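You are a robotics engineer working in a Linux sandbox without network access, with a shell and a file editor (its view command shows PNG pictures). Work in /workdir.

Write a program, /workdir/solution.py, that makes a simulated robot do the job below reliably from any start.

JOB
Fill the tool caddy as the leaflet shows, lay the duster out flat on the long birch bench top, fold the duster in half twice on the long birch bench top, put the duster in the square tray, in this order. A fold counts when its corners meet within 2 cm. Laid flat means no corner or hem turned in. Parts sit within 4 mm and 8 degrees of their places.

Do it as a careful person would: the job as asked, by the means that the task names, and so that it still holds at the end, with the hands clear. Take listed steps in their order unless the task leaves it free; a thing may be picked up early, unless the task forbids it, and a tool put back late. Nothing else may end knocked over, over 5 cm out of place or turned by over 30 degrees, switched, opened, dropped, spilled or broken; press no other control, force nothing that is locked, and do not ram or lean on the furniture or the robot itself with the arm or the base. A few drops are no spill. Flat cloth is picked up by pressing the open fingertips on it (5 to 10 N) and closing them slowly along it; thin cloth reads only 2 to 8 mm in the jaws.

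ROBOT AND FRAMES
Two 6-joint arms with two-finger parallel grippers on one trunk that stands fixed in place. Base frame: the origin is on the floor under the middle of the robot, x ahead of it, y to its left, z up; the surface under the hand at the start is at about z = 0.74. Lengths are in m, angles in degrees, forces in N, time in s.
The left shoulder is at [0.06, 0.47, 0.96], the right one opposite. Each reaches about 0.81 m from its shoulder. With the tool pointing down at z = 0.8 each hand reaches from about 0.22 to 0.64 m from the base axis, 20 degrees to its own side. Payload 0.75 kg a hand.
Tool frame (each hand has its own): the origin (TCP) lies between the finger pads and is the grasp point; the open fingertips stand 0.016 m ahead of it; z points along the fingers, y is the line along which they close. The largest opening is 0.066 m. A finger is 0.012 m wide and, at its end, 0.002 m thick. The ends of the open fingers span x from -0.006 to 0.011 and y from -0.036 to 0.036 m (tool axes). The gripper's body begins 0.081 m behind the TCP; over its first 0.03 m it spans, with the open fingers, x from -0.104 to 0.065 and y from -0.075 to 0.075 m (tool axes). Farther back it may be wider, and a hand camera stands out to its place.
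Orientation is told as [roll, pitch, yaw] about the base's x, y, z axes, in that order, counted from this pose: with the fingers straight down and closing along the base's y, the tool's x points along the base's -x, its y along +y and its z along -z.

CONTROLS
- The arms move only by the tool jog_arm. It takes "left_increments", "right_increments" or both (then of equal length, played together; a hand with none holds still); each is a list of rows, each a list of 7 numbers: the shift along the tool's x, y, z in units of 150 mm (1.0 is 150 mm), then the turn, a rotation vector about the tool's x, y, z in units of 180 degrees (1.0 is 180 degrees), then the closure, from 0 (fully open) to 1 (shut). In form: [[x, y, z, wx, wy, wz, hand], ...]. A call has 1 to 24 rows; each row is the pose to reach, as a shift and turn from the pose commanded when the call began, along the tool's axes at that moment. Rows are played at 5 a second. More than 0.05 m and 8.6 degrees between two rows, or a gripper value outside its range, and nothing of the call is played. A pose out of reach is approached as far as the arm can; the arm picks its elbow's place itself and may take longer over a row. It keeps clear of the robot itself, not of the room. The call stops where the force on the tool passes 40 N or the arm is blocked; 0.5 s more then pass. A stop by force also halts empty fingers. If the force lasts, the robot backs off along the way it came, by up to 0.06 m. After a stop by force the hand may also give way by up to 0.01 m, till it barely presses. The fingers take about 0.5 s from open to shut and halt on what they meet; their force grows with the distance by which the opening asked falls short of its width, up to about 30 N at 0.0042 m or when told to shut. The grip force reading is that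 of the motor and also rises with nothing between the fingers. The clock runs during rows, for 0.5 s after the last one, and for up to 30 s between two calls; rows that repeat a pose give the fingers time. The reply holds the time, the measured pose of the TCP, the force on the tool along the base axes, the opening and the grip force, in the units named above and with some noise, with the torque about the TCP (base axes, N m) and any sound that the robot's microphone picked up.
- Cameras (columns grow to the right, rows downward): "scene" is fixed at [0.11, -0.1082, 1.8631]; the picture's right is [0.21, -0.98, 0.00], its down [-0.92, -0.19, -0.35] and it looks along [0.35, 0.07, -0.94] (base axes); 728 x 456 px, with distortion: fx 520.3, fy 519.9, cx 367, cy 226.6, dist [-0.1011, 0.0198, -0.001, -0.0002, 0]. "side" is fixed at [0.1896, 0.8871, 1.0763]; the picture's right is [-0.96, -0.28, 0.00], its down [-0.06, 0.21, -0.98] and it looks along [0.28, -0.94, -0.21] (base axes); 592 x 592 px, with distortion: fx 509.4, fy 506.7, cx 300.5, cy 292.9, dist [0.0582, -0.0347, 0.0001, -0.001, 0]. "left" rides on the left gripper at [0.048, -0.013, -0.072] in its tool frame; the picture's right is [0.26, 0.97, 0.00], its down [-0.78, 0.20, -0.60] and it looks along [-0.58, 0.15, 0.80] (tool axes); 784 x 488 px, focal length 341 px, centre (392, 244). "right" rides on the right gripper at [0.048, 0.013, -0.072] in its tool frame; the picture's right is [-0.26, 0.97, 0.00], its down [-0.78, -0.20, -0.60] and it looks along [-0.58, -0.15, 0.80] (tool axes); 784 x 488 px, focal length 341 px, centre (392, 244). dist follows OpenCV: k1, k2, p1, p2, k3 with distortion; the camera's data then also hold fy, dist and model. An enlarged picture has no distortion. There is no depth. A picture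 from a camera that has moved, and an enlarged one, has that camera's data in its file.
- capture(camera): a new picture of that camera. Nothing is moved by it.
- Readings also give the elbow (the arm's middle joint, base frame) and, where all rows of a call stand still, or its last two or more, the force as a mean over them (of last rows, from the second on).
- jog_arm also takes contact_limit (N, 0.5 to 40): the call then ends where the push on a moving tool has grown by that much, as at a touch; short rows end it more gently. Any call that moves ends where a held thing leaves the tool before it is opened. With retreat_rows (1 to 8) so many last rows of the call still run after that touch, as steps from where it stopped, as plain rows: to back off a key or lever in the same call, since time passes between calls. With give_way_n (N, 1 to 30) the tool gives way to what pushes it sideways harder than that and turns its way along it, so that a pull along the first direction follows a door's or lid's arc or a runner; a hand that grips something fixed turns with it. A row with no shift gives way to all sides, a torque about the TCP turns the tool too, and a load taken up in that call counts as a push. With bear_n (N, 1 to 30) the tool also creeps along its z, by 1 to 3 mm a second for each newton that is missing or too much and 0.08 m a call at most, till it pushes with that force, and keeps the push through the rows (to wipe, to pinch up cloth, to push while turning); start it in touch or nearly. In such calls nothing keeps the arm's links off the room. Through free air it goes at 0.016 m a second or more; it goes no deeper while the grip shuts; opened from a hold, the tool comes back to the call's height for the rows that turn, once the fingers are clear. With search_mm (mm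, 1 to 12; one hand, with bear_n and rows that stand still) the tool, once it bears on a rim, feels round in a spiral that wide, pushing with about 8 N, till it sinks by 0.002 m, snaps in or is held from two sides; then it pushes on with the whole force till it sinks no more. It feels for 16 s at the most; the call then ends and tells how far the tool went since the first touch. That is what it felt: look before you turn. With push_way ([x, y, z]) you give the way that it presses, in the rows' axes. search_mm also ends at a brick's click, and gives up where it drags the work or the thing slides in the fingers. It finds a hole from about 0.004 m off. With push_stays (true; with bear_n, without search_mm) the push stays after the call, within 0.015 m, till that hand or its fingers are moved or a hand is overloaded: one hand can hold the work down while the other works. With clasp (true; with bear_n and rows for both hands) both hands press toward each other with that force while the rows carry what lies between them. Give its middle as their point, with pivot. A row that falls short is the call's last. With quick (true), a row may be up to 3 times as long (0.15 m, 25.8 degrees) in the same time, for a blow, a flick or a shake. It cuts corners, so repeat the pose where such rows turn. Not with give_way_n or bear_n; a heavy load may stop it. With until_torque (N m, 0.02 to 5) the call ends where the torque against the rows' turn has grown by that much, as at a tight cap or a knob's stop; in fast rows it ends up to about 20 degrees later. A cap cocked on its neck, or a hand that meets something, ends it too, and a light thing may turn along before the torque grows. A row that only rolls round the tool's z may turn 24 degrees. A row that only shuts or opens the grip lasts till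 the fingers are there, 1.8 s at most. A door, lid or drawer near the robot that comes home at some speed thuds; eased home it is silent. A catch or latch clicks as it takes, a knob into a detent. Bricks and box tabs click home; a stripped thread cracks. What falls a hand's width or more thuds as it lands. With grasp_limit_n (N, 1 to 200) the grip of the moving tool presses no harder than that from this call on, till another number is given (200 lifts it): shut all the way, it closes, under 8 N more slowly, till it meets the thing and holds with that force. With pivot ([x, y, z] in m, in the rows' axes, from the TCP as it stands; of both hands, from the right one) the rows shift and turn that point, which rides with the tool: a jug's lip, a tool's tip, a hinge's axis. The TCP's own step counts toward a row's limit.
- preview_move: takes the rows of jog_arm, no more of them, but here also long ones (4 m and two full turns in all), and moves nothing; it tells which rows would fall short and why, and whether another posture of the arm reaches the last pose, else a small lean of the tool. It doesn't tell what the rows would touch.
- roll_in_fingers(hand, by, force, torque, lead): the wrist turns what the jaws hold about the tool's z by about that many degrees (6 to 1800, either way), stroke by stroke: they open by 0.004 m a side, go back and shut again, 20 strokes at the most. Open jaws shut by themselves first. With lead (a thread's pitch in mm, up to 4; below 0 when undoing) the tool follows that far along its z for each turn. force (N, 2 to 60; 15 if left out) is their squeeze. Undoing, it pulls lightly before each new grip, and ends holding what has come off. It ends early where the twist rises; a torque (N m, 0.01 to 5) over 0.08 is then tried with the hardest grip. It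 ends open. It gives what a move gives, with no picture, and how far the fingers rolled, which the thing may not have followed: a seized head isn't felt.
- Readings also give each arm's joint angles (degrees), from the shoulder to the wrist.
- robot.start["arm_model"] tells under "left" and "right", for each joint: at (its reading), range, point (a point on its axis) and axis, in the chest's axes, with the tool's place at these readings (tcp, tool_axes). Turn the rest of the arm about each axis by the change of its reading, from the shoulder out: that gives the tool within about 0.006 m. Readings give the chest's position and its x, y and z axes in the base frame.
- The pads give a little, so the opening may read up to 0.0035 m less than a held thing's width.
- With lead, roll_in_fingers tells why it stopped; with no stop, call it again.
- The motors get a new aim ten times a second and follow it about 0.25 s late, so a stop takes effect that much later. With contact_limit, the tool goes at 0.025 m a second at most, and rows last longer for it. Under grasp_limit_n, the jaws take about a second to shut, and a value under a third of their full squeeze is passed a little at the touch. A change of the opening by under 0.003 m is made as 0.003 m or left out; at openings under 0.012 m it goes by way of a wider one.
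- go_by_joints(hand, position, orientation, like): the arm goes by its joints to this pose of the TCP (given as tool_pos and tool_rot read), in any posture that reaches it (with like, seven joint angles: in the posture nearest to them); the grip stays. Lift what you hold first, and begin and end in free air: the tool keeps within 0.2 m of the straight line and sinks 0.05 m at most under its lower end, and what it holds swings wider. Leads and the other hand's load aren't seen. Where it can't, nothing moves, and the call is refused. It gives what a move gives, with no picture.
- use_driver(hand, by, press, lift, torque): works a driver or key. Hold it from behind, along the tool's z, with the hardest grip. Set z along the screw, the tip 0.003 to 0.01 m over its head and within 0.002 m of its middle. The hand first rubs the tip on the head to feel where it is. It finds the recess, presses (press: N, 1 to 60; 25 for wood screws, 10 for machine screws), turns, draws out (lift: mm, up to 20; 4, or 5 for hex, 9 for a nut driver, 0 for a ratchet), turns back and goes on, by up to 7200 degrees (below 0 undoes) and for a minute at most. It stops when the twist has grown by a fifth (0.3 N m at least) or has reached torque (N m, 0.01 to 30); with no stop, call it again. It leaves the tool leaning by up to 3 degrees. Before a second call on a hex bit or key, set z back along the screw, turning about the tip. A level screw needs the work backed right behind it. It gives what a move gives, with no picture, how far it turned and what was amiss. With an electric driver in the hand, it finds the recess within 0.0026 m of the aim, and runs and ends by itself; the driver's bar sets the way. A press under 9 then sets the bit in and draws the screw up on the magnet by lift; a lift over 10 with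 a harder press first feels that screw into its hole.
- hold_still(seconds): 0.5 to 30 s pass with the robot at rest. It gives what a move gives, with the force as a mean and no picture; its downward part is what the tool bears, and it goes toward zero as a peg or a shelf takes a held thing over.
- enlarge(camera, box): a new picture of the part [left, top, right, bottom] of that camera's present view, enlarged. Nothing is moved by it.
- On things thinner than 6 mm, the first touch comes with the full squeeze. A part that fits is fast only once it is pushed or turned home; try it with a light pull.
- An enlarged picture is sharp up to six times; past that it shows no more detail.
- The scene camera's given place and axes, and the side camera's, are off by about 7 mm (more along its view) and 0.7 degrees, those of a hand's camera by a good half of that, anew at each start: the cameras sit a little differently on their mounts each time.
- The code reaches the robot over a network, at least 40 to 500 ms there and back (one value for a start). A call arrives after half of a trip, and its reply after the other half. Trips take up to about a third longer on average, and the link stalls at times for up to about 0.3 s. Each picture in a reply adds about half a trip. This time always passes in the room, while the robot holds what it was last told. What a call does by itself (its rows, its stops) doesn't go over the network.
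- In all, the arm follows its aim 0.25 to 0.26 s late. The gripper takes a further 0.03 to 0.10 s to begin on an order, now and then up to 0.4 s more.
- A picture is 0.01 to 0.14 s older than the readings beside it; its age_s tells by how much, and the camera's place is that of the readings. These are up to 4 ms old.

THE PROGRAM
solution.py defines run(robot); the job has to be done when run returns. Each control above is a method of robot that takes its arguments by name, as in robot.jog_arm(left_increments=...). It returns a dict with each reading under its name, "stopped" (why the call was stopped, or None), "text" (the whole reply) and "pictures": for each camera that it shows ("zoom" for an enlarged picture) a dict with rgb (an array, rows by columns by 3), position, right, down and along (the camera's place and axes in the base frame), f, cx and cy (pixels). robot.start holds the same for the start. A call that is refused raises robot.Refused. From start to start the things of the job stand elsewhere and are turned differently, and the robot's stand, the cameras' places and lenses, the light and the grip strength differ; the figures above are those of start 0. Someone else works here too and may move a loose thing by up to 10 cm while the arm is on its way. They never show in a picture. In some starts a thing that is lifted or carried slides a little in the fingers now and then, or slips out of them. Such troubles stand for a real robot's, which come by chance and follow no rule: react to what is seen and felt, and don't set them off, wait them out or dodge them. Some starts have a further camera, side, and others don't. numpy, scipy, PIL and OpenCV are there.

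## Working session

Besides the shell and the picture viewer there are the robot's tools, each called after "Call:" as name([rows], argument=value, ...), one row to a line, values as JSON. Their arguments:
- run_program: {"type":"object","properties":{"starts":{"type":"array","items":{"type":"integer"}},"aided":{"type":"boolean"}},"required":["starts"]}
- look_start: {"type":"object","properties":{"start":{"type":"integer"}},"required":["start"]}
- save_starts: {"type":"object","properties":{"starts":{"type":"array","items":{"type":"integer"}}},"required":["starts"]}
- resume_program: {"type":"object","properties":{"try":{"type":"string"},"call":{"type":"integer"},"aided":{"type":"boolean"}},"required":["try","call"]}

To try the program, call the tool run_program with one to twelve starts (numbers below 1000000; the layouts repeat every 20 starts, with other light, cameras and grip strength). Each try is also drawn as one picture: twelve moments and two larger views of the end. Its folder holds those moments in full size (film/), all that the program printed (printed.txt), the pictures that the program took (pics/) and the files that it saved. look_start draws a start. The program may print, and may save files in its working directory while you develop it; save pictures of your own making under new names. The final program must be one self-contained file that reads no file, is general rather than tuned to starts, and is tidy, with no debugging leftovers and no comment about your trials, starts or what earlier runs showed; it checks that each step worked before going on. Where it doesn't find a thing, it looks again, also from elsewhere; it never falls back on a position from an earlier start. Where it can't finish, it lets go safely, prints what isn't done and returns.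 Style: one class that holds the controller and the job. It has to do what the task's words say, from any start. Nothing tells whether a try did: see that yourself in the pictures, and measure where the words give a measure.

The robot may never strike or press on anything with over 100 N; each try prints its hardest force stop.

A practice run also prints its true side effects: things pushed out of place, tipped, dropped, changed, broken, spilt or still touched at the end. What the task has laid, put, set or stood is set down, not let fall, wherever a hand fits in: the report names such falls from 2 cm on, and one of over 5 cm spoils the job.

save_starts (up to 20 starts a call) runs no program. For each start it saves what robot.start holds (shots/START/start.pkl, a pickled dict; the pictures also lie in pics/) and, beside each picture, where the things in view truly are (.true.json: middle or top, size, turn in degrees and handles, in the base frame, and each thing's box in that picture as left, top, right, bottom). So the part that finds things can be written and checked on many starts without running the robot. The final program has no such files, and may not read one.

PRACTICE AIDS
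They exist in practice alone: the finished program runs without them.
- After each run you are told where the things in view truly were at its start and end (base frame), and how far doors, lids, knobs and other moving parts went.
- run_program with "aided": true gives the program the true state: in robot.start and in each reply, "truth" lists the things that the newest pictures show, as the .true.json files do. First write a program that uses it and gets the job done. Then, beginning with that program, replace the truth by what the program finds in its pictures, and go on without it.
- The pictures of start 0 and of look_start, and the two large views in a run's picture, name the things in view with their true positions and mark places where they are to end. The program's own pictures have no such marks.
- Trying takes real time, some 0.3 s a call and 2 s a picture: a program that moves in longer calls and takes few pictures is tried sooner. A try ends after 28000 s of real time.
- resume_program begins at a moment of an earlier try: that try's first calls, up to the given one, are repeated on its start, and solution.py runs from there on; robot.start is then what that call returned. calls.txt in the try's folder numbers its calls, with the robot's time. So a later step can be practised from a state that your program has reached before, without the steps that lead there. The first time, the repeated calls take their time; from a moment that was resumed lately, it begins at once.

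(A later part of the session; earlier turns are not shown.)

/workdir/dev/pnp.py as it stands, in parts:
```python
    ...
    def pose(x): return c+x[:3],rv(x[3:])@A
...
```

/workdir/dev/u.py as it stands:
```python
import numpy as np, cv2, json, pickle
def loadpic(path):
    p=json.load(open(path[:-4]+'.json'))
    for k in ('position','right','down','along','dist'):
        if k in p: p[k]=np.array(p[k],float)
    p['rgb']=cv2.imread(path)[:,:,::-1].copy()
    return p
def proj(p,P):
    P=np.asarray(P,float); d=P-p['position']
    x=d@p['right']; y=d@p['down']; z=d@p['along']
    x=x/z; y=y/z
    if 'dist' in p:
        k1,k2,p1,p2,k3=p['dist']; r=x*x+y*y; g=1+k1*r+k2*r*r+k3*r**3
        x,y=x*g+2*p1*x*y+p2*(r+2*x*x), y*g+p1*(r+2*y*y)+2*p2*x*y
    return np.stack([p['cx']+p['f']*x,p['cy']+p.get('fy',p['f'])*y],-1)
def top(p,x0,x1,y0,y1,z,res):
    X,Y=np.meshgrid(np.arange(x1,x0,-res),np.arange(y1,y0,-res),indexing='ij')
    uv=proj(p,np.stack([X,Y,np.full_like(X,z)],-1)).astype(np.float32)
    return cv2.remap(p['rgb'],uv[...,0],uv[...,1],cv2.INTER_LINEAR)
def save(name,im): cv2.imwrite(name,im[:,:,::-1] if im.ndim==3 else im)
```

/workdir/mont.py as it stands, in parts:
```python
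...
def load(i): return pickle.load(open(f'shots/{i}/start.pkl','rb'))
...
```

```bash
cd /workdir
python3 - <<'E'
import sys; sys.path.insert(0,'/workdir/dev')
from u import *; from kin import *
np.set_printoptions(precision=3,suppress=True,linewidth=200)
ims=[]
for i in range(20):
    st=pickle.load(open(f'shots/{i}/start.pkl','rb')); s=''
    for h in ('left','right'):
        p=st['pictures'][h]; t,R=pose(st,h)
        s+=f" {R.T@(p['position']-t)} {R.T@p['along']} {p['f']} {p['rgb'].shape[:2]} {'dist' in p}"
    p=st['pictures']['scene']
    if i<6 or 1: print(i,s if i<8 else s[:70],p.get('dist'),p['along'])
    th=json.load(open(f'shots/{i}/pics/000_scene.true.json'))['things']
    if i in (2,6,8,16): print([t for t in th if t.get('tilt',0)>5], [t for t in th if 'leaflet' in t['name']])
E
```

```text
0  [ 0.048 -0.013 -0.072] [-0.576  0.153  0.803] 341.4 (488, 784) False [ 0.049  0.013 -0.072] [-0.576 -0.152  0.804] 341.4 (488, 784) False [-0.101  0.02  -0.001 -0.     0.   ] [ 0.347  0.073 -0.935]
1  [ 0.049 -0.013 -0.072] [-0.577  0.151  0.803] 341.4 (488, 784) False [ 0.049  0.012 -0.072] [-0.577 -0.154  0.802] 341.4 (488, 784) False [-0.101  0.02  -0.001 -0.     0.   ] [-0.025 -0.152 -0.988]
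2  [ 0.048 -0.013 -0.072] [-0.577  0.154  0.802] 341.4 (488, 784) False [ 0.048  0.013 -0.072] [-0.577 -0.152  0.802] 341.4 (488, 784) False [-0.101  0.02  -0.001 -0.     0.   ] [-0.124  0.005 -0.992]
[{'name': 'parts tube', 'centre': [0.425, -0.045, 0.754], 'size': [0.027, 0.027, 0.068], 'yaw': 176.0, 'tilt': 89, 'foot_top_z': [0.735, 0.772], 'box': [339, 227, 369, 238]}] []
3  [ 0.048 -0.013 -0.072] [-0.577  0.154  0.802] 341.4 (488, 784) False [ 0.049  0.013 -0.071] [-0.577 -0.152  0.802] 341.4 (488, 784) False [-0.101  0.02  -0.001 -0.     0.   ] [ 0.129 -0.293 -0.948]
4  [ 0.049 -0.013 -0.072] [-0.576  0.152  0.804] 341.4 (488, 784) False [ 0.048  0.013 -0.072] [-0.575 -0.153  0.803] 341.4 (488, 784) False [-0.101  0.02  -0.001 -0.     0.   ] [ 0.148  0.014 -0.989]
5  [ 0.048 -0.013 -0.072] [-0.577  0.152  0.802] 341.4 (488, 784) False [ 0.049  0.013 -0.072] [-0.577 -0.153  0.802] 341.4 (488, 784) False [-0.101  0.02  -0.001 -0.     0.   ] [ 0.352 -0.043 -0.935]
6  [ 0.049 -0.013 -0.072] [-0.577  0.153  0.802] 341.4 (488, 784) False [ 0.048  0.013 -0.072] [-0.577 -0.152  0.802] 341.4 (488, 784) False [-0.101  0.02  -0.001 -0.     0.   ] [-0.134 -0.022 -0.991]
[{'name': 'parts tube', 'centre': [0.426, -0.036, 0.753], 'size': [0.027, 0.027, 0.068], 'yaw': 178.0, 'tilt': 90, 'foot_top_z': [0.735, 0.771], 'box': [347, 249, 372, 261]}] []
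7  [ 0.048 -0.013 -0.072] [-0.577  0.152  0.803] 341.4 (488, 784) False [ 0.048  0.013 -0.072] [-0.577 -0.153  0.803] 341.4 (488, 784) False [-0.101  0.02  -0.001 -0.     0.   ] [-0.134  0.011 -0.991]
8  [ 0.048 -0.012 -0.072] [-0.577  0.153  0.802] 341.4 (488, 784) False  [-0.101  0.02  -0.001 -0.     0.   ] [ 0.319 -0.013 -0.948]
[{'name': 'parts tube', 'centre': [0.343, -0.087, 0.753], 'size': [0.027, 0.027, 0.068], 'yaw': 0.0, 'tilt': 90, 'foot_top_z': [0.737, 0.769], 'box': [356, 281, 382, 291]}] []
9  [ 0.049 -0.013 -0.072] [-0.577  0.153  0.802] 341.4 (488, 784) False  [-0.101  0.02  -0.001 -0.     0.   ] [ 0.217 -0.092 -0.972]
10  [ 0.049 -0.013 -0.072] [-0.576  0.153  0.803] 341.4 (488, 784) False  [-0.101  0.02  -0.001 -0.     0.   ] [ 0.279 -0.078 -0.957]
11  [ 0.048 -0.013 -0.072] [-0.577  0.151  0.803] 341.4 (488, 784) False  [-0.101  0.02  -0.001 -0.     0.   ] [ 0.196  0.039 -0.98 ]
12  [ 0.048 -0.012 -0.072] [-0.577  0.151  0.803] 341.4 (488, 784) False  [-0.101  0.02  -0.001 -0.     0.   ] [ 0.113 -0.272 -0.956]
13  [ 0.048 -0.013 -0.072] [-0.577  0.152  0.802] 341.4 (488, 784) False  [-0.101  0.02  -0.001 -0.     0.   ] [-0.124  0.034 -0.992]
14  [ 0.048 -0.013 -0.072] [-0.578  0.152  0.802] 341.4 (488, 784) False  [-0.101  0.02  -0.001 -0.     0.   ] [ 0.292 -0.101 -0.951]
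15  [ 0.048 -0.012 -0.072] [-0.575  0.152  0.804] 341.4 (488, 784) False  [-0.101  0.02  -0.001 -0.     0.   ] [-0.216  0.036 -0.976]
16  [ 0.048 -0.013 -0.072] [-0.578  0.153  0.802] 341.4 (488, 784) False  [-0.101  0.02  -0.001 -0.     0.   ] [ 0.264 -0.071 -0.962]
[{'name': 'parts tube', 'centre': [0.334, -0.042, 0.754], 'size': [0.027, 0.027, 0.068], 'yaw': -9.0, 'tilt': 89, 'foot_top_z': [0.737, 0.77], 'box': [381, 266, 412, 284]}] []
17  [ 0.048 -0.013 -0.072] [-0.576  0.155  0.802] 341.4 (488, 784) False  [-0.101  0.02  -0.001 -0.     0.   ] [ 0.145  0.028 -0.989]
18  [ 0.048 -0.013 -0.072] [-0.578  0.151  0.802] 341.4 (488, 784) False  [-0.101  0.02  -0.001 -0.     0.   ] [ 0.132  0.171 -0.977]
19  [ 0.048 -0.013 -0.072] [-0.578  0.154  0.802] 341.4 (488, 784) False  [-0.101  0.02  -0.001 -0.     0.   ] [-0.274  0.04  -0.961]
```

```bash
cd /workdir && ls -la && ls dev runs v && cat dev/base.py
```

```text
total 13428
drwxr-xr-x  8 agent agent     4096 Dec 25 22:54 .
drwxr-xr-x 22 root  root      4096 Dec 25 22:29 ..
-rw-r--r--  1 agent agent     1245 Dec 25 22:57 an1.py
-rw-r--r--  1 agent agent     1238 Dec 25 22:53 an2.py
-rw-r--r--  1 agent agent     1809 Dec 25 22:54 an3.py
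drwxr-xr-x  3 agent agent     4096 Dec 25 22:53 dev
-rw-r--r--  1 agent agent      459 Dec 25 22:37 mont.py
drwxr-xr-x  2 agent agent     4096 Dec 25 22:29 pics
-rw-r--r--  1 agent agent 13687369 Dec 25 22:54 pnp.pkl
drwxr-xr-x 13 agent agent     4096 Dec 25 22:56 runs
drwxr-xr-x 22 agent agent     4096 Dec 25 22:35 shots
-rw-r--r--  1 agent agent      447 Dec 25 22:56 solution.py
drwxr-xr-x  3 agent agent     4096 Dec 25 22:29 start0
-rw-r--r--  1 agent agent      603 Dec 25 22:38 tile.py
drwxr-xr-x  2 agent agent     4096 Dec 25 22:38 v
dev:
__pycache__
base.py
kin.py
pnp.py
u.py

runs:
002_start0
003_start0
003_start5
003_start7
003_start8
004_start0
004_start7
005_start13
005_start4
005_start7
006_start0

v:
a.png
m0.png
m1.png
m2.png
m3.png
m4.png
import numpy as np, cv2, time, pickle, os
from scipy.spatial.transform import Rotation as Rot
R0=np.diag([-1.,1,-1])
HANDS=('left','right')
def rv(v): return Rot.from_rotvec(v).as_matrix()
def lg(R): return Rot.from_matrix(R).as_rotvec()
def ori(yaw=0,lean=0,roll=0):
    """lean>0: fingers point outward (along the yaw direction)"""
    return Rot.from_euler('xyz',[roll,-lean,yaw],degrees=True).as_matrix()@R0
class B:
    def __init__(s,robot):
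        s.robot=robot; s.st=robot.start; s.log=[]; s.n=0
        s.grip={h:0. for h in HANDS}
        s.truth=robot.start.get('truth')
    def pose(s,h):
        return np.array(s.st[h+'_tool_pos']),Rot.from_euler('xyz',s.st[h+'_tool_rot'],degrees=True).as_matrix()@R0
    def call(s,name,**kw):
        r=getattr(s.robot,name)(**kw); s.n+=1
        if 'left_tool_pos' in r: s.st=r
        if r.get('truth'): s.truth=r['truth']
        s.log.append((name,kw,{k:v for k,v in r.items() if k!='pictures'}))
        return r
    def dump(s): pickle.dump((s.robot.start,s.log),open('log.pkl','wb'))
    def move(s,tg,step=0.04,turn=7,hold=0,**kw):
        """tg: hand->(p,R[,grip])"""
        n=1
        for h,t in tg.items():
            p,R=s.pose(h)
            n=max(n,int(np.ceil(np.linalg.norm(t[0]-p)/step)),int(np.ceil(np.degrees(np.linalg.norm(lg(R.T@t[1])))/turn)))
        if n+hold>24:
            mid={}
            for h,t in tg.items():
                p,R=s.pose(h); mid[h]=((p+t[0])/2,R@rv(lg(R.T@t[1])/2))
            s.move(mid,step,turn,**kw); return s.move(tg,step,turn,hold,**kw)
        a={}
        for h,t in tg.items():
            p,R=s.pose(h); d=R.T@(t[0]-p)/.15; w=lg(R.T@t[1])/np.pi
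            g0=s.grip[h]; g1=t[2] if len(t)>2 else g0; s.grip[h]=g1
            a[h+'_increments']=[[*map(float,d*f),*map(float,w*f),float(g0+(g1-g0)*f)] for f in [min(1,k/n) for k in range(1,n+1+hold)]]
        return s.call('jog_arm',**a,**kw)
    def err(s,h,p,R):
        q,Q=s.pose(h); return np.round((q-p)*1000,1),np.round(np.degrees(lg(Q@R.T)),1)
    def pic(s,c): return s.call('capture',camera=c)['pictures'][c]
    def thing(s,name): return [t for t in s.truth if t['name']==name][0]
    def say(s,*a):
        with open('out.txt','a') as f: print(f"[{s.n} {s.st['clock']:.0f}s {time.time()-T0:.0f}r]",*a,file=f)
    def goto(s,tg,n=1,**kw):
        s.move(tg,**kw)
        for i in range(n): s.move(tg)
    def duster(s):
        d=s.thing('duster'); return np.array(d['own_corners']),d['lies_open']
    def zoom(s,cam,P,r):
        from u import proj
        p=s.robot.start['pictures'][cam]; uv=proj(p,np.array(P)); k=p['f']*r/((np.array(P)-p['position'])@p['along'])
        h,w=p['rgb'].shape[:2]
        box=[max(0,uv[0]-k),max(0,uv[1]-k),min(w,uv[0]+k),min(h,uv[1]+k)]
        return s.call('enlarge',camera=cam,box=[int(v) for v in box])['pictures']['zoom']
    def rep(s,h,tag=''):
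        s.say(tag,h,s.st[h+'_tool_pos'],s.st[h+'_tool_rot'],'F',s.st[h+'_wrist_force'],'w',s.st[h+'_gripper_width'],s.st[h+'_finger_force'],s.st['stopped'])
T0=time.time()
```

```bash
cd /workdir && cat dev/kin.py dev/u.py dev/pnp.py && cat solution.py
```

```text
import numpy as np
from scipy.spatial.transform import Rotation as Rot
def rv(v): return Rot.from_rotvec(v).as_matrix()
def lg(R): return Rot.from_matrix(R).as_rotvec()
R0=np.diag([-1.,1,-1])
J6=[0,1,3,4,5,6]
class Kin:
    def __init__(s,start,h):
        m=start['arm_model'][h]; c=np.array([0,0,0.96])
        s.at=np.radians(m['at'])[J6]; s.pt=np.array(m['point'])[J6]+c
        s.ax=np.array(m['axis'])[J6]; s.ax/=np.linalg.norm(s.ax,axis=1)[:,None]
        s.tcp=np.array(m['tcp'])+c; s.R=Rot.from_matrix(np.array(m['tool_axes']).T).as_matrix()
        s.rng=np.radians(m['range'])[J6]
    def fk(s,q):
        R=np.eye(3); t=np.zeros(3); A=[];P=[]
        for j in range(6):
            A.append(R@s.ax[j]); P.append(R@s.pt[j]+t)
            r=rv(s.ax[j]*(q[j]-s.at[j])); t=t+R@(s.pt[j]-r@s.pt[j]); R=R@r
        p=R@s.tcp+t; A=np.array(A); P=np.array(P)
        return p,R@s.R,np.vstack([np.cross(A,p-P).T,A.T])
    def ik(s,p,R,q):
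        q=q.copy()
        for i in range(40):
            a,B,J=s.fk(q); e=np.r_[p-a,lg(R@B.T)]
            if np.abs(e).max()<1e-6: break
            d=np.linalg.solve(J.T@J+1e-6*np.eye(6),J.T@e); q+=d*min(1,.3/np.abs(d).max())
        return q
def pose(st,h): return np.array(st[h+'_tool_pos']),Rot.from_euler('xyz',st[h+'_tool_rot'],degrees=True).as_matrix()@R0
def qq(st,h): return np.radians(st[h+'_joint angles'])[J6]
import numpy as np, cv2, json, pickle
def loadpic(path):
    p=json.load(open(path[:-4]+'.json'))
    for k in ('position','right','down','along','dist'):
        if k in p: p[k]=np.array(p[k],float)
    p['rgb']=cv2.imread(path)[:,:,::-1].copy()
    return p
def proj(p,P):
    P=np.asarray(P,float); d=P-p['position']
    x=d@p['right']; y=d@p['down']; z=d@p['along']
    x=x/z; y=y/z
    if 'dist' in p:
        k1,k2,p1,p2,k3=p['dist']; r=x*x+y*y; g=1+k1*r+k2*r*r+k3*r**3
        x,y=x*g+2*p1*x*y+p2*(r+2*x*x), y*g+p1*(r+2*y*y)+2*p2*x*y
    return np.stack([p['cx']+p['f']*x,p['cy']+p.get('fy',p['f'])*y],-1)
def top(p,x0,x1,y0,y1,z,res):
    X,Y=np.meshgrid(np.arange(x1,x0,-res),np.arange(y1,y0,-res),indexing='ij')
    uv=proj(p,np.stack([X,Y,np.full_like(X,z)],-1)).astype(np.float32)
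    return cv2.remap(p['rgb'],uv[...,0],uv[...,1],cv2.INTER_LINEAR)
def save(name,im): cv2.imwrite(name,im[:,:,::-1] if im.ndim==3 else im)
import numpy as np, cv2
from kin import rv,lg
from scipy.optimize import least_squares
RINGS=dict(black=(.023,.056,.01685,(-.27,.46)),blue=(.023,0,.01685,(-.96,1.13)),red=(.023,-.056,.01685,(.9,.46)),
           yellow=(-.023,.056,.01685,(-.07,-.77)),teal=(-.023,-.056,.01285,(-1.04,.31)))
N=36
ang=np.arange(N)*2*np.pi/N
RAD=np.tile(np.c_[np.cos(ang),np.sin(ang),0*ang],(5,1))
PTS=np.concatenate([[x,y,0]+r*RAD[:N] for x,y,r,_ in RINGS.values()])
COL=np.repeat([c for *_,c in RINGS.values()],N,0)
def chroma(rgb,s=.7):
    l=np.log(cv2.GaussianBlur(rgb.astype(np.float32),(0,0),s)+10)
    return np.dstack([l[...,0]-l[...,1],l[...,2]-l[...,1]])
def samp(im,uv):
    sh=uv.shape[:-1]; m=uv.reshape(-1,sh[-1],2).astype(np.float32)
    o=cv2.remap(im,m[...,0],m[...,1],cv2.INTER_LINEAR,borderValue=(np.nan,)*4)
    return o.reshape(*sh,-1)
def pr(p,c,A,P):
    d=(P-c)@A
    return d[...,:2]/d[...,2:]*p['f']+[p['cx'],p['cy']]
def axes(p): 
    u,_,v=np.linalg.svd(np.c_[p['right'],p['down'],p['along']]); return u@v
def fit(p,org,piv,c=None,A=None):
    ch=chroma(p['rgb']); P=PTS+org
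    if c is None: c=p['position']; A=axes(p)
    ch2=chroma(p['rgb'],1.5)
    best=(-1,)
    e=COL/(COL**2).sum(1)[:,None]
    sh=np.stack(np.meshgrid(np.arange(-60,61,3),np.arange(-60,61,3)),-1).reshape(-1,1,2)
    for w in np.radians([-6,-3,0,3,6]):
      for dz in (-.008,0,.008):
        A1=A@rv([0,0,w]); c1=c+dz*A[:,2]
        a=samp(ch2,pr(p,c1,A1,P)[None]+sh); b=samp(ch2,pr(p,c1,A1,P+.005*RAD)[None]+sh)
        t=((a-b)*e).sum(-1); off=np.linalg.norm(a-b-t[...,None]*COL,axis=-1)
        s=np.nansum(np.clip(t-off,0,.5),1); k=s.argmax()
        if s[k]>best[0]: best=(s[k],c1,A1,pr(p,c1,A1,P)+sh[k,0])
    _,c1,A1,uv=best
    def pose(x): return c+x[:3],rv(x[3:])@A
    x=least_squares(lambda x:np.r_[(pr(p,*pose(x),P)-uv).ravel(),x[:3]*1000],np.zeros(6)).x
    for span in (.005,.004,.003,.003):
        r=np.linspace(-span,span,25)
        Q=P[:,None]+r[None,:,None]*RAD[:,None]
        uv=pr(p,*pose(x),Q); a=samp(ch,uv); b=samp(ch,pr(p,*pose(x),P[:,None]+(span+np.linspace(0,.001,3))[None,:,None]*RAD[:,None])).mean(1,keepdims=True)
        t=((a-b)*e[:,None]).sum(-1); pk=t.max(1); w=np.clip(t-.5*pk[:,None],0,None)
        off=np.linalg.norm((a-b)[np.arange(len(P)),np.nan_to_num(t).argmax(1)]-pk[:,None]*COL,axis=-1)
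        ok=(pk>.3)&(off<.35*pk+.05)&(w[:,0]==0)&(w[:,-1]==0)&(np.linalg.norm(b[:,0]-[.3,-.42],axis=1)<.3)
        if ok.sum()<20: return None
        m=((w[...,None]*uv).sum(1)/w.sum(1)[:,None])[ok]
        tg=pr(p,*pose(x),P+.001*np.cross([0,0,1],RAD))-pr(p,*pose(x),P); n=np.c_[-tg[:,1],tg[:,0]][ok]; n/=np.linalg.norm(n,axis=1)[:,None]
        f=lambda x:np.r_[((pr(p,*pose(x),P[ok])-m)*n).sum(1),x[:3]*10]
        s=least_squares(f,x,loss='soft_l1',f_scale=.3); x=s.x
    cov=np.linalg.inv(s.jac.T@s.jac)
    return pose(x),ok.sum(),np.median(np.abs(s.fun)),np.sqrt(np.diag(cov))*.3,pr(p,*pose(x),P),ok
import sys; sys.path.insert(0,'/workdir/dev')
from base import *
def run(robot):
    b=B(robot); h='left'
    cam=robot.start['pictures']['side']; d=cam['along']; a=np.degrees(np.arctan2(d[1],d[0]))
    p=cam['position']+np.r_[d[:2],0]*.65; p[2]=1.0
    b.move({'right':(np.array([.3,-.45,1.05]),ori())})
    for yaw,g in ((a+90,0),(a+90,.6),(a,0),(a,.6)):
        b.goto({h:(p,ori(yaw),g)}); b.rep(h); b.zoom('side',p+[0,0,.09],.14)
    b.dump()
```

View /workdir/start0/pics/000_scene.png

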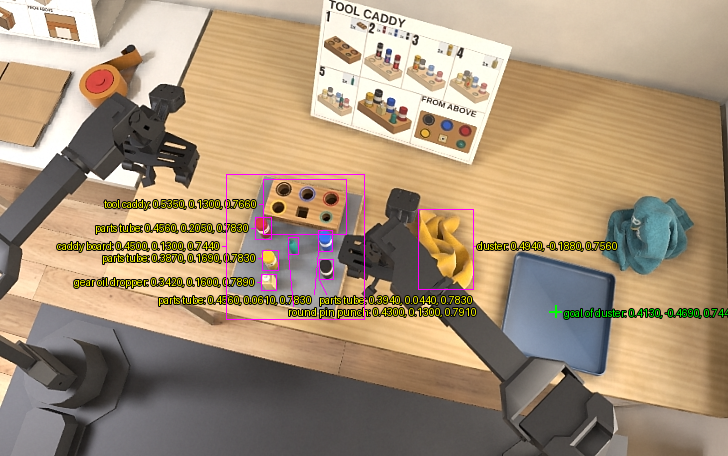

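```bash
cd /workdir && cat an1.py an2.py an3.py tile.py && ls runs/005_start4 runs/005_start4/pics | head -60 && python -c "
import pickle,numpy as np
s=pickle.load(open('shots/0/start.pkl','rb'))
print(s.keys())
import pprint
pprint.pprint(s['arm_model'],width=200)
for k,p in s['pictures'].items(): print(k,{a:b for a,b in p.items() if a!='rgb'})
"; cat shots/0/pics/000_scene.true.json
```

```text
import sys; sys.path.insert(0,'/workdir/dev')
from kin import *; import pickle
np.set_printoptions(precision=2,suppress=True,linewidth=200)
for run,h in (('003_start0','right'),('003_start5','right'),('003_start7','right'),('003_start8','right')):
    st,log=pickle.load(open(f'runs/{run}/log.pkl','rb'))
    K=Kin(st,h)
    pc,Rc=pose(st,h); prev=st; res=[]
    for name,kw,r in log:
        if name!='jog_arm': continue
        if h+'_increments' in kw:
            row=np.array(kw[h+'_increments'][-1])
            pc=pc+Rc@row[:3]*.15; Rc=Rc@rv(row[3:6]*np.pi)
            p,R=pose(r,h); q=qq(r,h); a,B,J=K.fk(q)
            q1=K.ik(p,R,q); qc=K.ik(pc,Rc,q); q0=K.ik(*pose(prev,h),qq(prev,h))
            res.append(np.r_[np.degrees(qc-q1),r[h+'_wrist_force'],r[h+'_moment'],np.degrees(q1-q0)])
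        prev=r
    res=np.array(res)[-42:]
    F=res[:,6:9]; M=res[:,9:12]
    for L in (0,.1,.2):
        Jv=J[:3]+np.cross(J[3:].T,-L*R[:,2]).T
        tau=F@Jv+M@J[3:]
        print(run,L,[round(float(np.corrcoef(res[:,j],tau[:,j])[0,1]),2) for j in range(6)],np.ptp(tau,axis=0),np.array([np.polyfit(tau[:,j],res[:,j],1)[0] for j in range(6)]))
    print('   ptp e',np.ptp(res[:,:6],axis=0))
print(res[:,[0,1,2,3,4,5,12,13,14,15,16,17]][:30])
import sys; sys.path.insert(0,'/workdir/dev')
from kin import *; from u import *; import pnp,glob,time,warnings; warnings.simplefilter('ignore')
np.set_printoptions(precision=1,suppress=True,linewidth=200)
data={}
for run in ('005_start4','005_start7','005_start13'):
    st,log=pickle.load(open(f'runs/{run}/log.pkl','rb'))
    org=np.array([t for t in st['truth'] if t['name']=='tool caddy'][0]['centre']); org[2]=.783
    for h in ('left','right'):
        fs=sorted(glob.glob(f'runs/{run}/pics/*_{h}.png'))[1:]
        rs=[log[i-1][2] for i,l in enumerate(log) if l[0]=='capture' and l[1]['camera']==h]
        out=[]
        for f,r in zip(fs,rs):
            p=loadpic(f); tp,tR=pose(r,h); res=pnp.fit(p,org,tp)
            if res is None: print(f,'none'); continue
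            (c,A),n,med,sd,uv,ok=res; A0=pnp.axes(p); E=A@A0.T
            dt=c+E@(tp-p['position'])-tp
            if run=='005_start7': print(f[-13:],n,round(med,2),'sd',sd[:3]*1000,'rot',np.degrees(lg(E)),'tool',np.degrees(tR.T@lg(E)),'dtcp',dt*1000,tR.T@dt*1000,np.degrees(qq(r,h)).round())
            out.append(dict(q=qq(r,h),p=tp,R=tR,c0=p['position'],A0=A0,c=c,A=A,n=n,med=med,sd=sd,r=r))
        data[run,h]=(st,out)
pickle.dump(data,open('pnp.pkl','wb'))
import sys; sys.path.insert(0,'/workdir/dev')
from kin import *; from u import *
from scipy.optimize import least_squares
np.set_printoptions(precision=2,suppress=True,linewidth=200)
data=pickle.load(open('pnp.pkl','rb'))
def grav(K,q):
    p,R,J=K.fk(q); A=J[3:].T
    # joint points
    P=[]; Rr=np.eye(3); t=np.zeros(3)
    for j in range(6):
        P.append(Rr@K.pt[j]+t); r=rv(K.ax[j]*(q[j]-K.at[j])); t=t+Rr@(K.pt[j]-r@K.pt[j]); Rr=Rr@r
    P=np.array(P)
    ms=[(1,.8,P[1]*.3+P[2]*.7),(2,.35,(P[2]+P[3])/2),(3,.45,(P[3]+P[4])/2),(4,.1,P[5]),(5,.75,p+R@[-.012,0,-.11])]
    return np.array([sum(A[j]@np.cross(c-P[j],[0,0,-9.8*m]) for k,m,c in ms if k>=j) for j in range(6)])
for (run,h),(st,out) in data.items():
    K=Kin(st,h); out=[o for o in out if o['n']>55]
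    for o in out:
        o['q']=K.ik(o['p'],o['R'],o['q']); o['g']=grav(K,o['q'])
    def res(x,use):
        r=[]
        for o in out:
            dq=x[:6]+use[0]*x[12:18]*o['g']+use[1]*x[18:24]*np.tanh(o['g']/.05)+use[2]*x[24:30]*(o['q']-K.at)
            p,R,_=K.fk(o['q']+dq)
            c=p+R@(o['R'].T@(o['c0']-o['p'])+x[6:9]); A=R@rv(x[9:12])@o['R'].T@o['A0']
            E=o['A']@A.T
            r.append(np.r_[(o['c']+E@(p-c)-p)*1000,np.degrees(lg(E))*4])
        return np.array(r)
    print(run,h,len(out))
    for use in ((0,0,0),(1,0,0),(1,1,0),(1,0,1)):
        pri=np.r_[[.1]*6,[.004]*3,[.008]*3,[.03]*6,[.02]*6,[.03]*6]
        s=least_squares(lambda x:np.r_[res(x,use).ravel(),x/pri*.5],np.zeros(30),loss='soft_l1',f_scale=.7); x=s.x; r=res(x,use)
        print('  ',use,'med',np.median(np.abs(r),0),'off',np.degrees(x[:6]),'cam',x[6:9]*1000,np.degrees(x[9:12]),'k',np.degrees(x[13:18]) if use[0] else '',np.degrees(x[19:24]) if use[1] else '',x[24:30]*100 if use[2] else '')
print(np.array([o['g'] for o in out[:4]]))
import sys,cv2,numpy as np
# tile.py out cols scale files...
out,cols,sc=sys.argv[1],int(sys.argv[2]),float(sys.argv[3])
ims=[]
for f in sys.argv[4:]:
    im=cv2.imread(f); im=cv2.resize(im,None,fx=sc,fy=sc,interpolation=cv2.INTER_AREA if sc<1 else cv2.INTER_CUBIC)
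    cv2.putText(im,f.split('/')[-1][:-4],(3,14),0,0.5,(0,0,255),1,cv2.LINE_AA); ims.append(im)
h=max(i.shape[0] for i in ims); w=max(i.shape[1] for i in ims)
rows=(len(ims)+cols-1)//cols
M=np.zeros((rows*h,cols*w,3),np.uint8)
for k,i in enumerate(ims): M[k//cols*h:k//cols*h+i.shape[0],k%cols*w:k%cols*w+i.shape[1]]=i
cv2.imwrite(out,M)
runs/005_start4:
calls.txt
film
film.png
log.pkl
pics
printed.txt
solution.py

runs/005_start4/pics:
000_left.json
000_left.png
000_right.json
000_right.png
000_scene.json
000_scene.png
000_side.json
000_side.png
003_left.json
003_left.png
006_left.json
006_left.png
008_left.json
008_left.png
010_left.json
010_left.png
013_left.json
013_left.png
015_left.json
015_left.png
017_left.json
017_left.png
020_left.json
020_left.png
022_left.json
022_left.png
024_left.json
024_left.png
027_left.json
027_left.png
029_left.json
029_left.png
032_left.json
032_left.png
034_left.json
034_left.png
036_left.json
036_left.png
039_left.json
039_left.png
041_left.json
041_left.png
044_left.json
044_left.png
046_left.json
046_left.png
049_left.json
049_left.png
051_left.json
051_left.png
dict_keys(['stopped', 'text', 'clock', 'left_tool_pos', 'left_tool_rot', 'left_wrist_force', 'left_moment', 'left_gripper_width', 'left_finger_force', 'left_joint angles', 'left_elbow', 'right_tool_pos', 'right_tool_rot', 'right_wrist_force', 'right_moment', 'right_gripper_width', 'right_finger_force', 'right_joint angles', 'right_elbow', 'chest position', 'chest axes', 'pictures', 'arm_model'])
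{'left': {'at': [21.4, 8.86, 0.0, 83.08, -0.07, 89.32, 21.33],
          'axis': [[0.0, 0.0, -1.0], [0.3649, 0.931, 0.0], [0.0, 0.0, 0.0], [0.3649, 0.931, 0.0], [-0.9305, 0.3647, 0.0338], [0.3649, 0.931, 0.0011], [0.02, -0.0091, 0.9998]],
          'point': [[0.06, 0.47, -0.048], [0.06, 0.47, 0.0], [0.06, 0.47, 0.0], [0.1578, 0.4317, 0.2873], [0.3439, 0.3587, 0.2805], [0.4369, 0.3223, 0.2771], [0.4348, 0.3232, 0.1724]],
          'range': [[-175.0, 175.0], [-104.0, 70.0], [0.0, 0.0], [2.0, 178.0], [-175.0, 175.0], [-105.0, 126.0], [-175.0, 175.0]],
          'slides': [False, False, False, False, False, False, False],
          'tcp': [0.433, 0.3241, 0.0774],
          'tool_axes': [[-0.9998, 0.0004, 0.0192], [0.0006, 1.0, 0.0091], [-0.0192, 0.0091, -0.9998]]},
 'right': {'at': [53.42, 23.75, 0.0, 66.99, 0.05, 90.55, 53.02],
           'axis': [[0.0, 0.0, 1.0], [-0.803, 0.596, 0.0], [0.0, 0.0, 0.0], [-0.803, 0.596, 0.0], [0.5959, 0.8029, -0.013], [-0.803, 0.596, 0.0008], [-0.0141, -0.0176, -0.9997]],
           'point': [[0.06, -0.47, -0.0481], [0.06, -0.47, 0.0], [0.06, -0.47, 0.0], [0.1645, -0.3292, 0.2506], [0.2837, -0.1686, 0.248], [0.3433, -0.0883, 0.2467], [0.3418, -0.0902, 0.142]],
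           'range': [[-175.0, 175.0], [-104.0, 70.0], [0.0, 0.0], [2.0, 178.0], [-175.0, 175.0], [-105.0, 126.0], [-175.0, 175.0]],
           'slides': [False, False, False, False, False, False, False],
           'tcp': [0.3405, -0.0918, 0.047],
           'tool_axes': [[-0.9999, -0.006, 0.0134], [-0.0062, 0.9998, -0.0175], [-0.0133, -0.0176, -0.9998]]}}
scene {'position': array([ 0.11  , -0.1082,  1.8631]), 'right': array([ 0.2052, -0.9787,  0.    ]), 'down': array([-0.9152, -0.1919, -0.3543]), 'along': array([ 0.3468,  0.0727, -0.9351]), 'f': 520.3, 'cx': 367.0, 'cy': 226.6, 'fy': 519.9, 'dist': array([-0.1011,  0.0198, -0.001 , -0.0002,  0.    ]), 'model': 'radial', 'age_s': 0.094}
right {'position': array([ 0.2929, -0.0781,  1.0797]), 'right': array([ 0.2503,  0.9679, -0.0197]), 'down': array([ 0.786 , -0.1912,  0.5879]), 'along': array([ 0.5653, -0.1626, -0.8087]), 'f': 341.4, 'cx': 392.0, 'cy': 244.0, 'age_s': 0.045}
left {'position': array([0.3862, 0.311 , 1.1099]), 'right': array([-0.255 ,  0.9669,  0.0151]), 'down': array([0.7883, 0.1988, 0.5823]), 'along': array([ 0.56  ,  0.1604, -0.8129]), 'f': 341.4, 'cx': 392.0, 'cy': 244.0, 'age_s': 0.037}
side {'position': array([0.1896, 0.8871, 1.0763]), 'right': array([-0.9586, -0.2848,  0.    ]), 'down': array([-0.0611,  0.2056, -0.9767]), 'along': array([ 0.2781, -0.9363, -0.2145]), 'f': 509.4, 'cx': 300.5, 'cy': 292.9, 'fy': 506.7, 'dist': array([ 0.0582, -0.0347,  0.0001, -0.001 ,  0.    ]), 'model': 'radial', 'age_s': 0.086}
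{"time_s": 0.0, "things": [{"name": "parts tube", "centre": [0.394, 0.044, 0.783], "size": [0.027, 0.027, 0.068], "yaw": 16.0, "tilt": 0, "foot_top_z": [0.749, 0.817], "box": [319, 259, 333, 279]}, {"name": "parts tube", "centre": [0.456, 0.061, 0.783], "size": [0.027, 0.027, 0.068], "yaw": 40.0, "tilt": 0, "foot_top_z": [0.749, 0.817], "box": [318, 230, 332, 251]}, {"name": "parts tube", "centre": [0.456, 0.205, 0.783], "size": [0.027, 0.027, 0.068], "yaw": 17.0, "tilt": 0, "foot_top_z": [0.749, 0.817], "box": [255, 217, 271, 239]}, {"name": "parts tube", "centre": [0.387, 0.169, 0.783], "size": [0.027, 0.027, 0.068], "yaw": -112.0, "tilt": 0, "foot_top_z": [0.749, 0.817], "box": [262, 250, 278, 270]}, {"name": "gear oil dropper", "centre": [0.342, 0.16, 0.789], "size": [0.024, 0.024, 0.08], "yaw": -168.0, "tilt": 0, "foot_top_z": [0.749, 0.829], "box": [261, 274, 276, 290]}, {"name": "round pin punch", "centre": [0.43, 0.13, 0.791], "size": [0.018, 0.018, 0.084], "yaw": -90.0, "tilt": 0, "foot_top_z": [0.749, 0.833], "box": [288, 237, 298, 254]}, {"name": "duster", "centre": [0.494, -0.188, 0.756], "corners": [[0.373, -0.228, 0.753], [0.59, -0.223, 0.748], [0.589, -0.139, 0.748], [0.427, -0.131, 0.75]], "top_z": 0.801, "own_corners": [[0.578, -0.139, 0.741], [0.59, -0.223, 0.748], [0.405, -0.196, 0.741], [0.432, -0.128, 0.741]], "lies_open": 0.27, "box": [418, 209, 473, 289]}, {"name": "long birch bench top", "top": [0.67, -0.16, 0.74], "size": [1.4, 0.8], "yaw": -90.0}, {"name": "square tray", "top": [0.413, -0.469, 0.744], "size": [0.216, 0.216], "yaw": -93.0}, {"name": "tool caddy", "centre": [0.535, 0.13, 0.766], "size": [0.172, 0.092, 0.034], "yaw": -90.0, "tilt": 0, "foot_top_z": [0.749, 0.783], "box": [263, 179, 346, 234]}, {"name": "caddy board", "centre": [0.45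, 0.13, 0.744], "size": [0.25, 0.3, 0.009], "yaw": -90.0, "tilt": 0, "foot_top_z": [0.74, 0.749], "box": [226, 174, 364, 319]}]}
```

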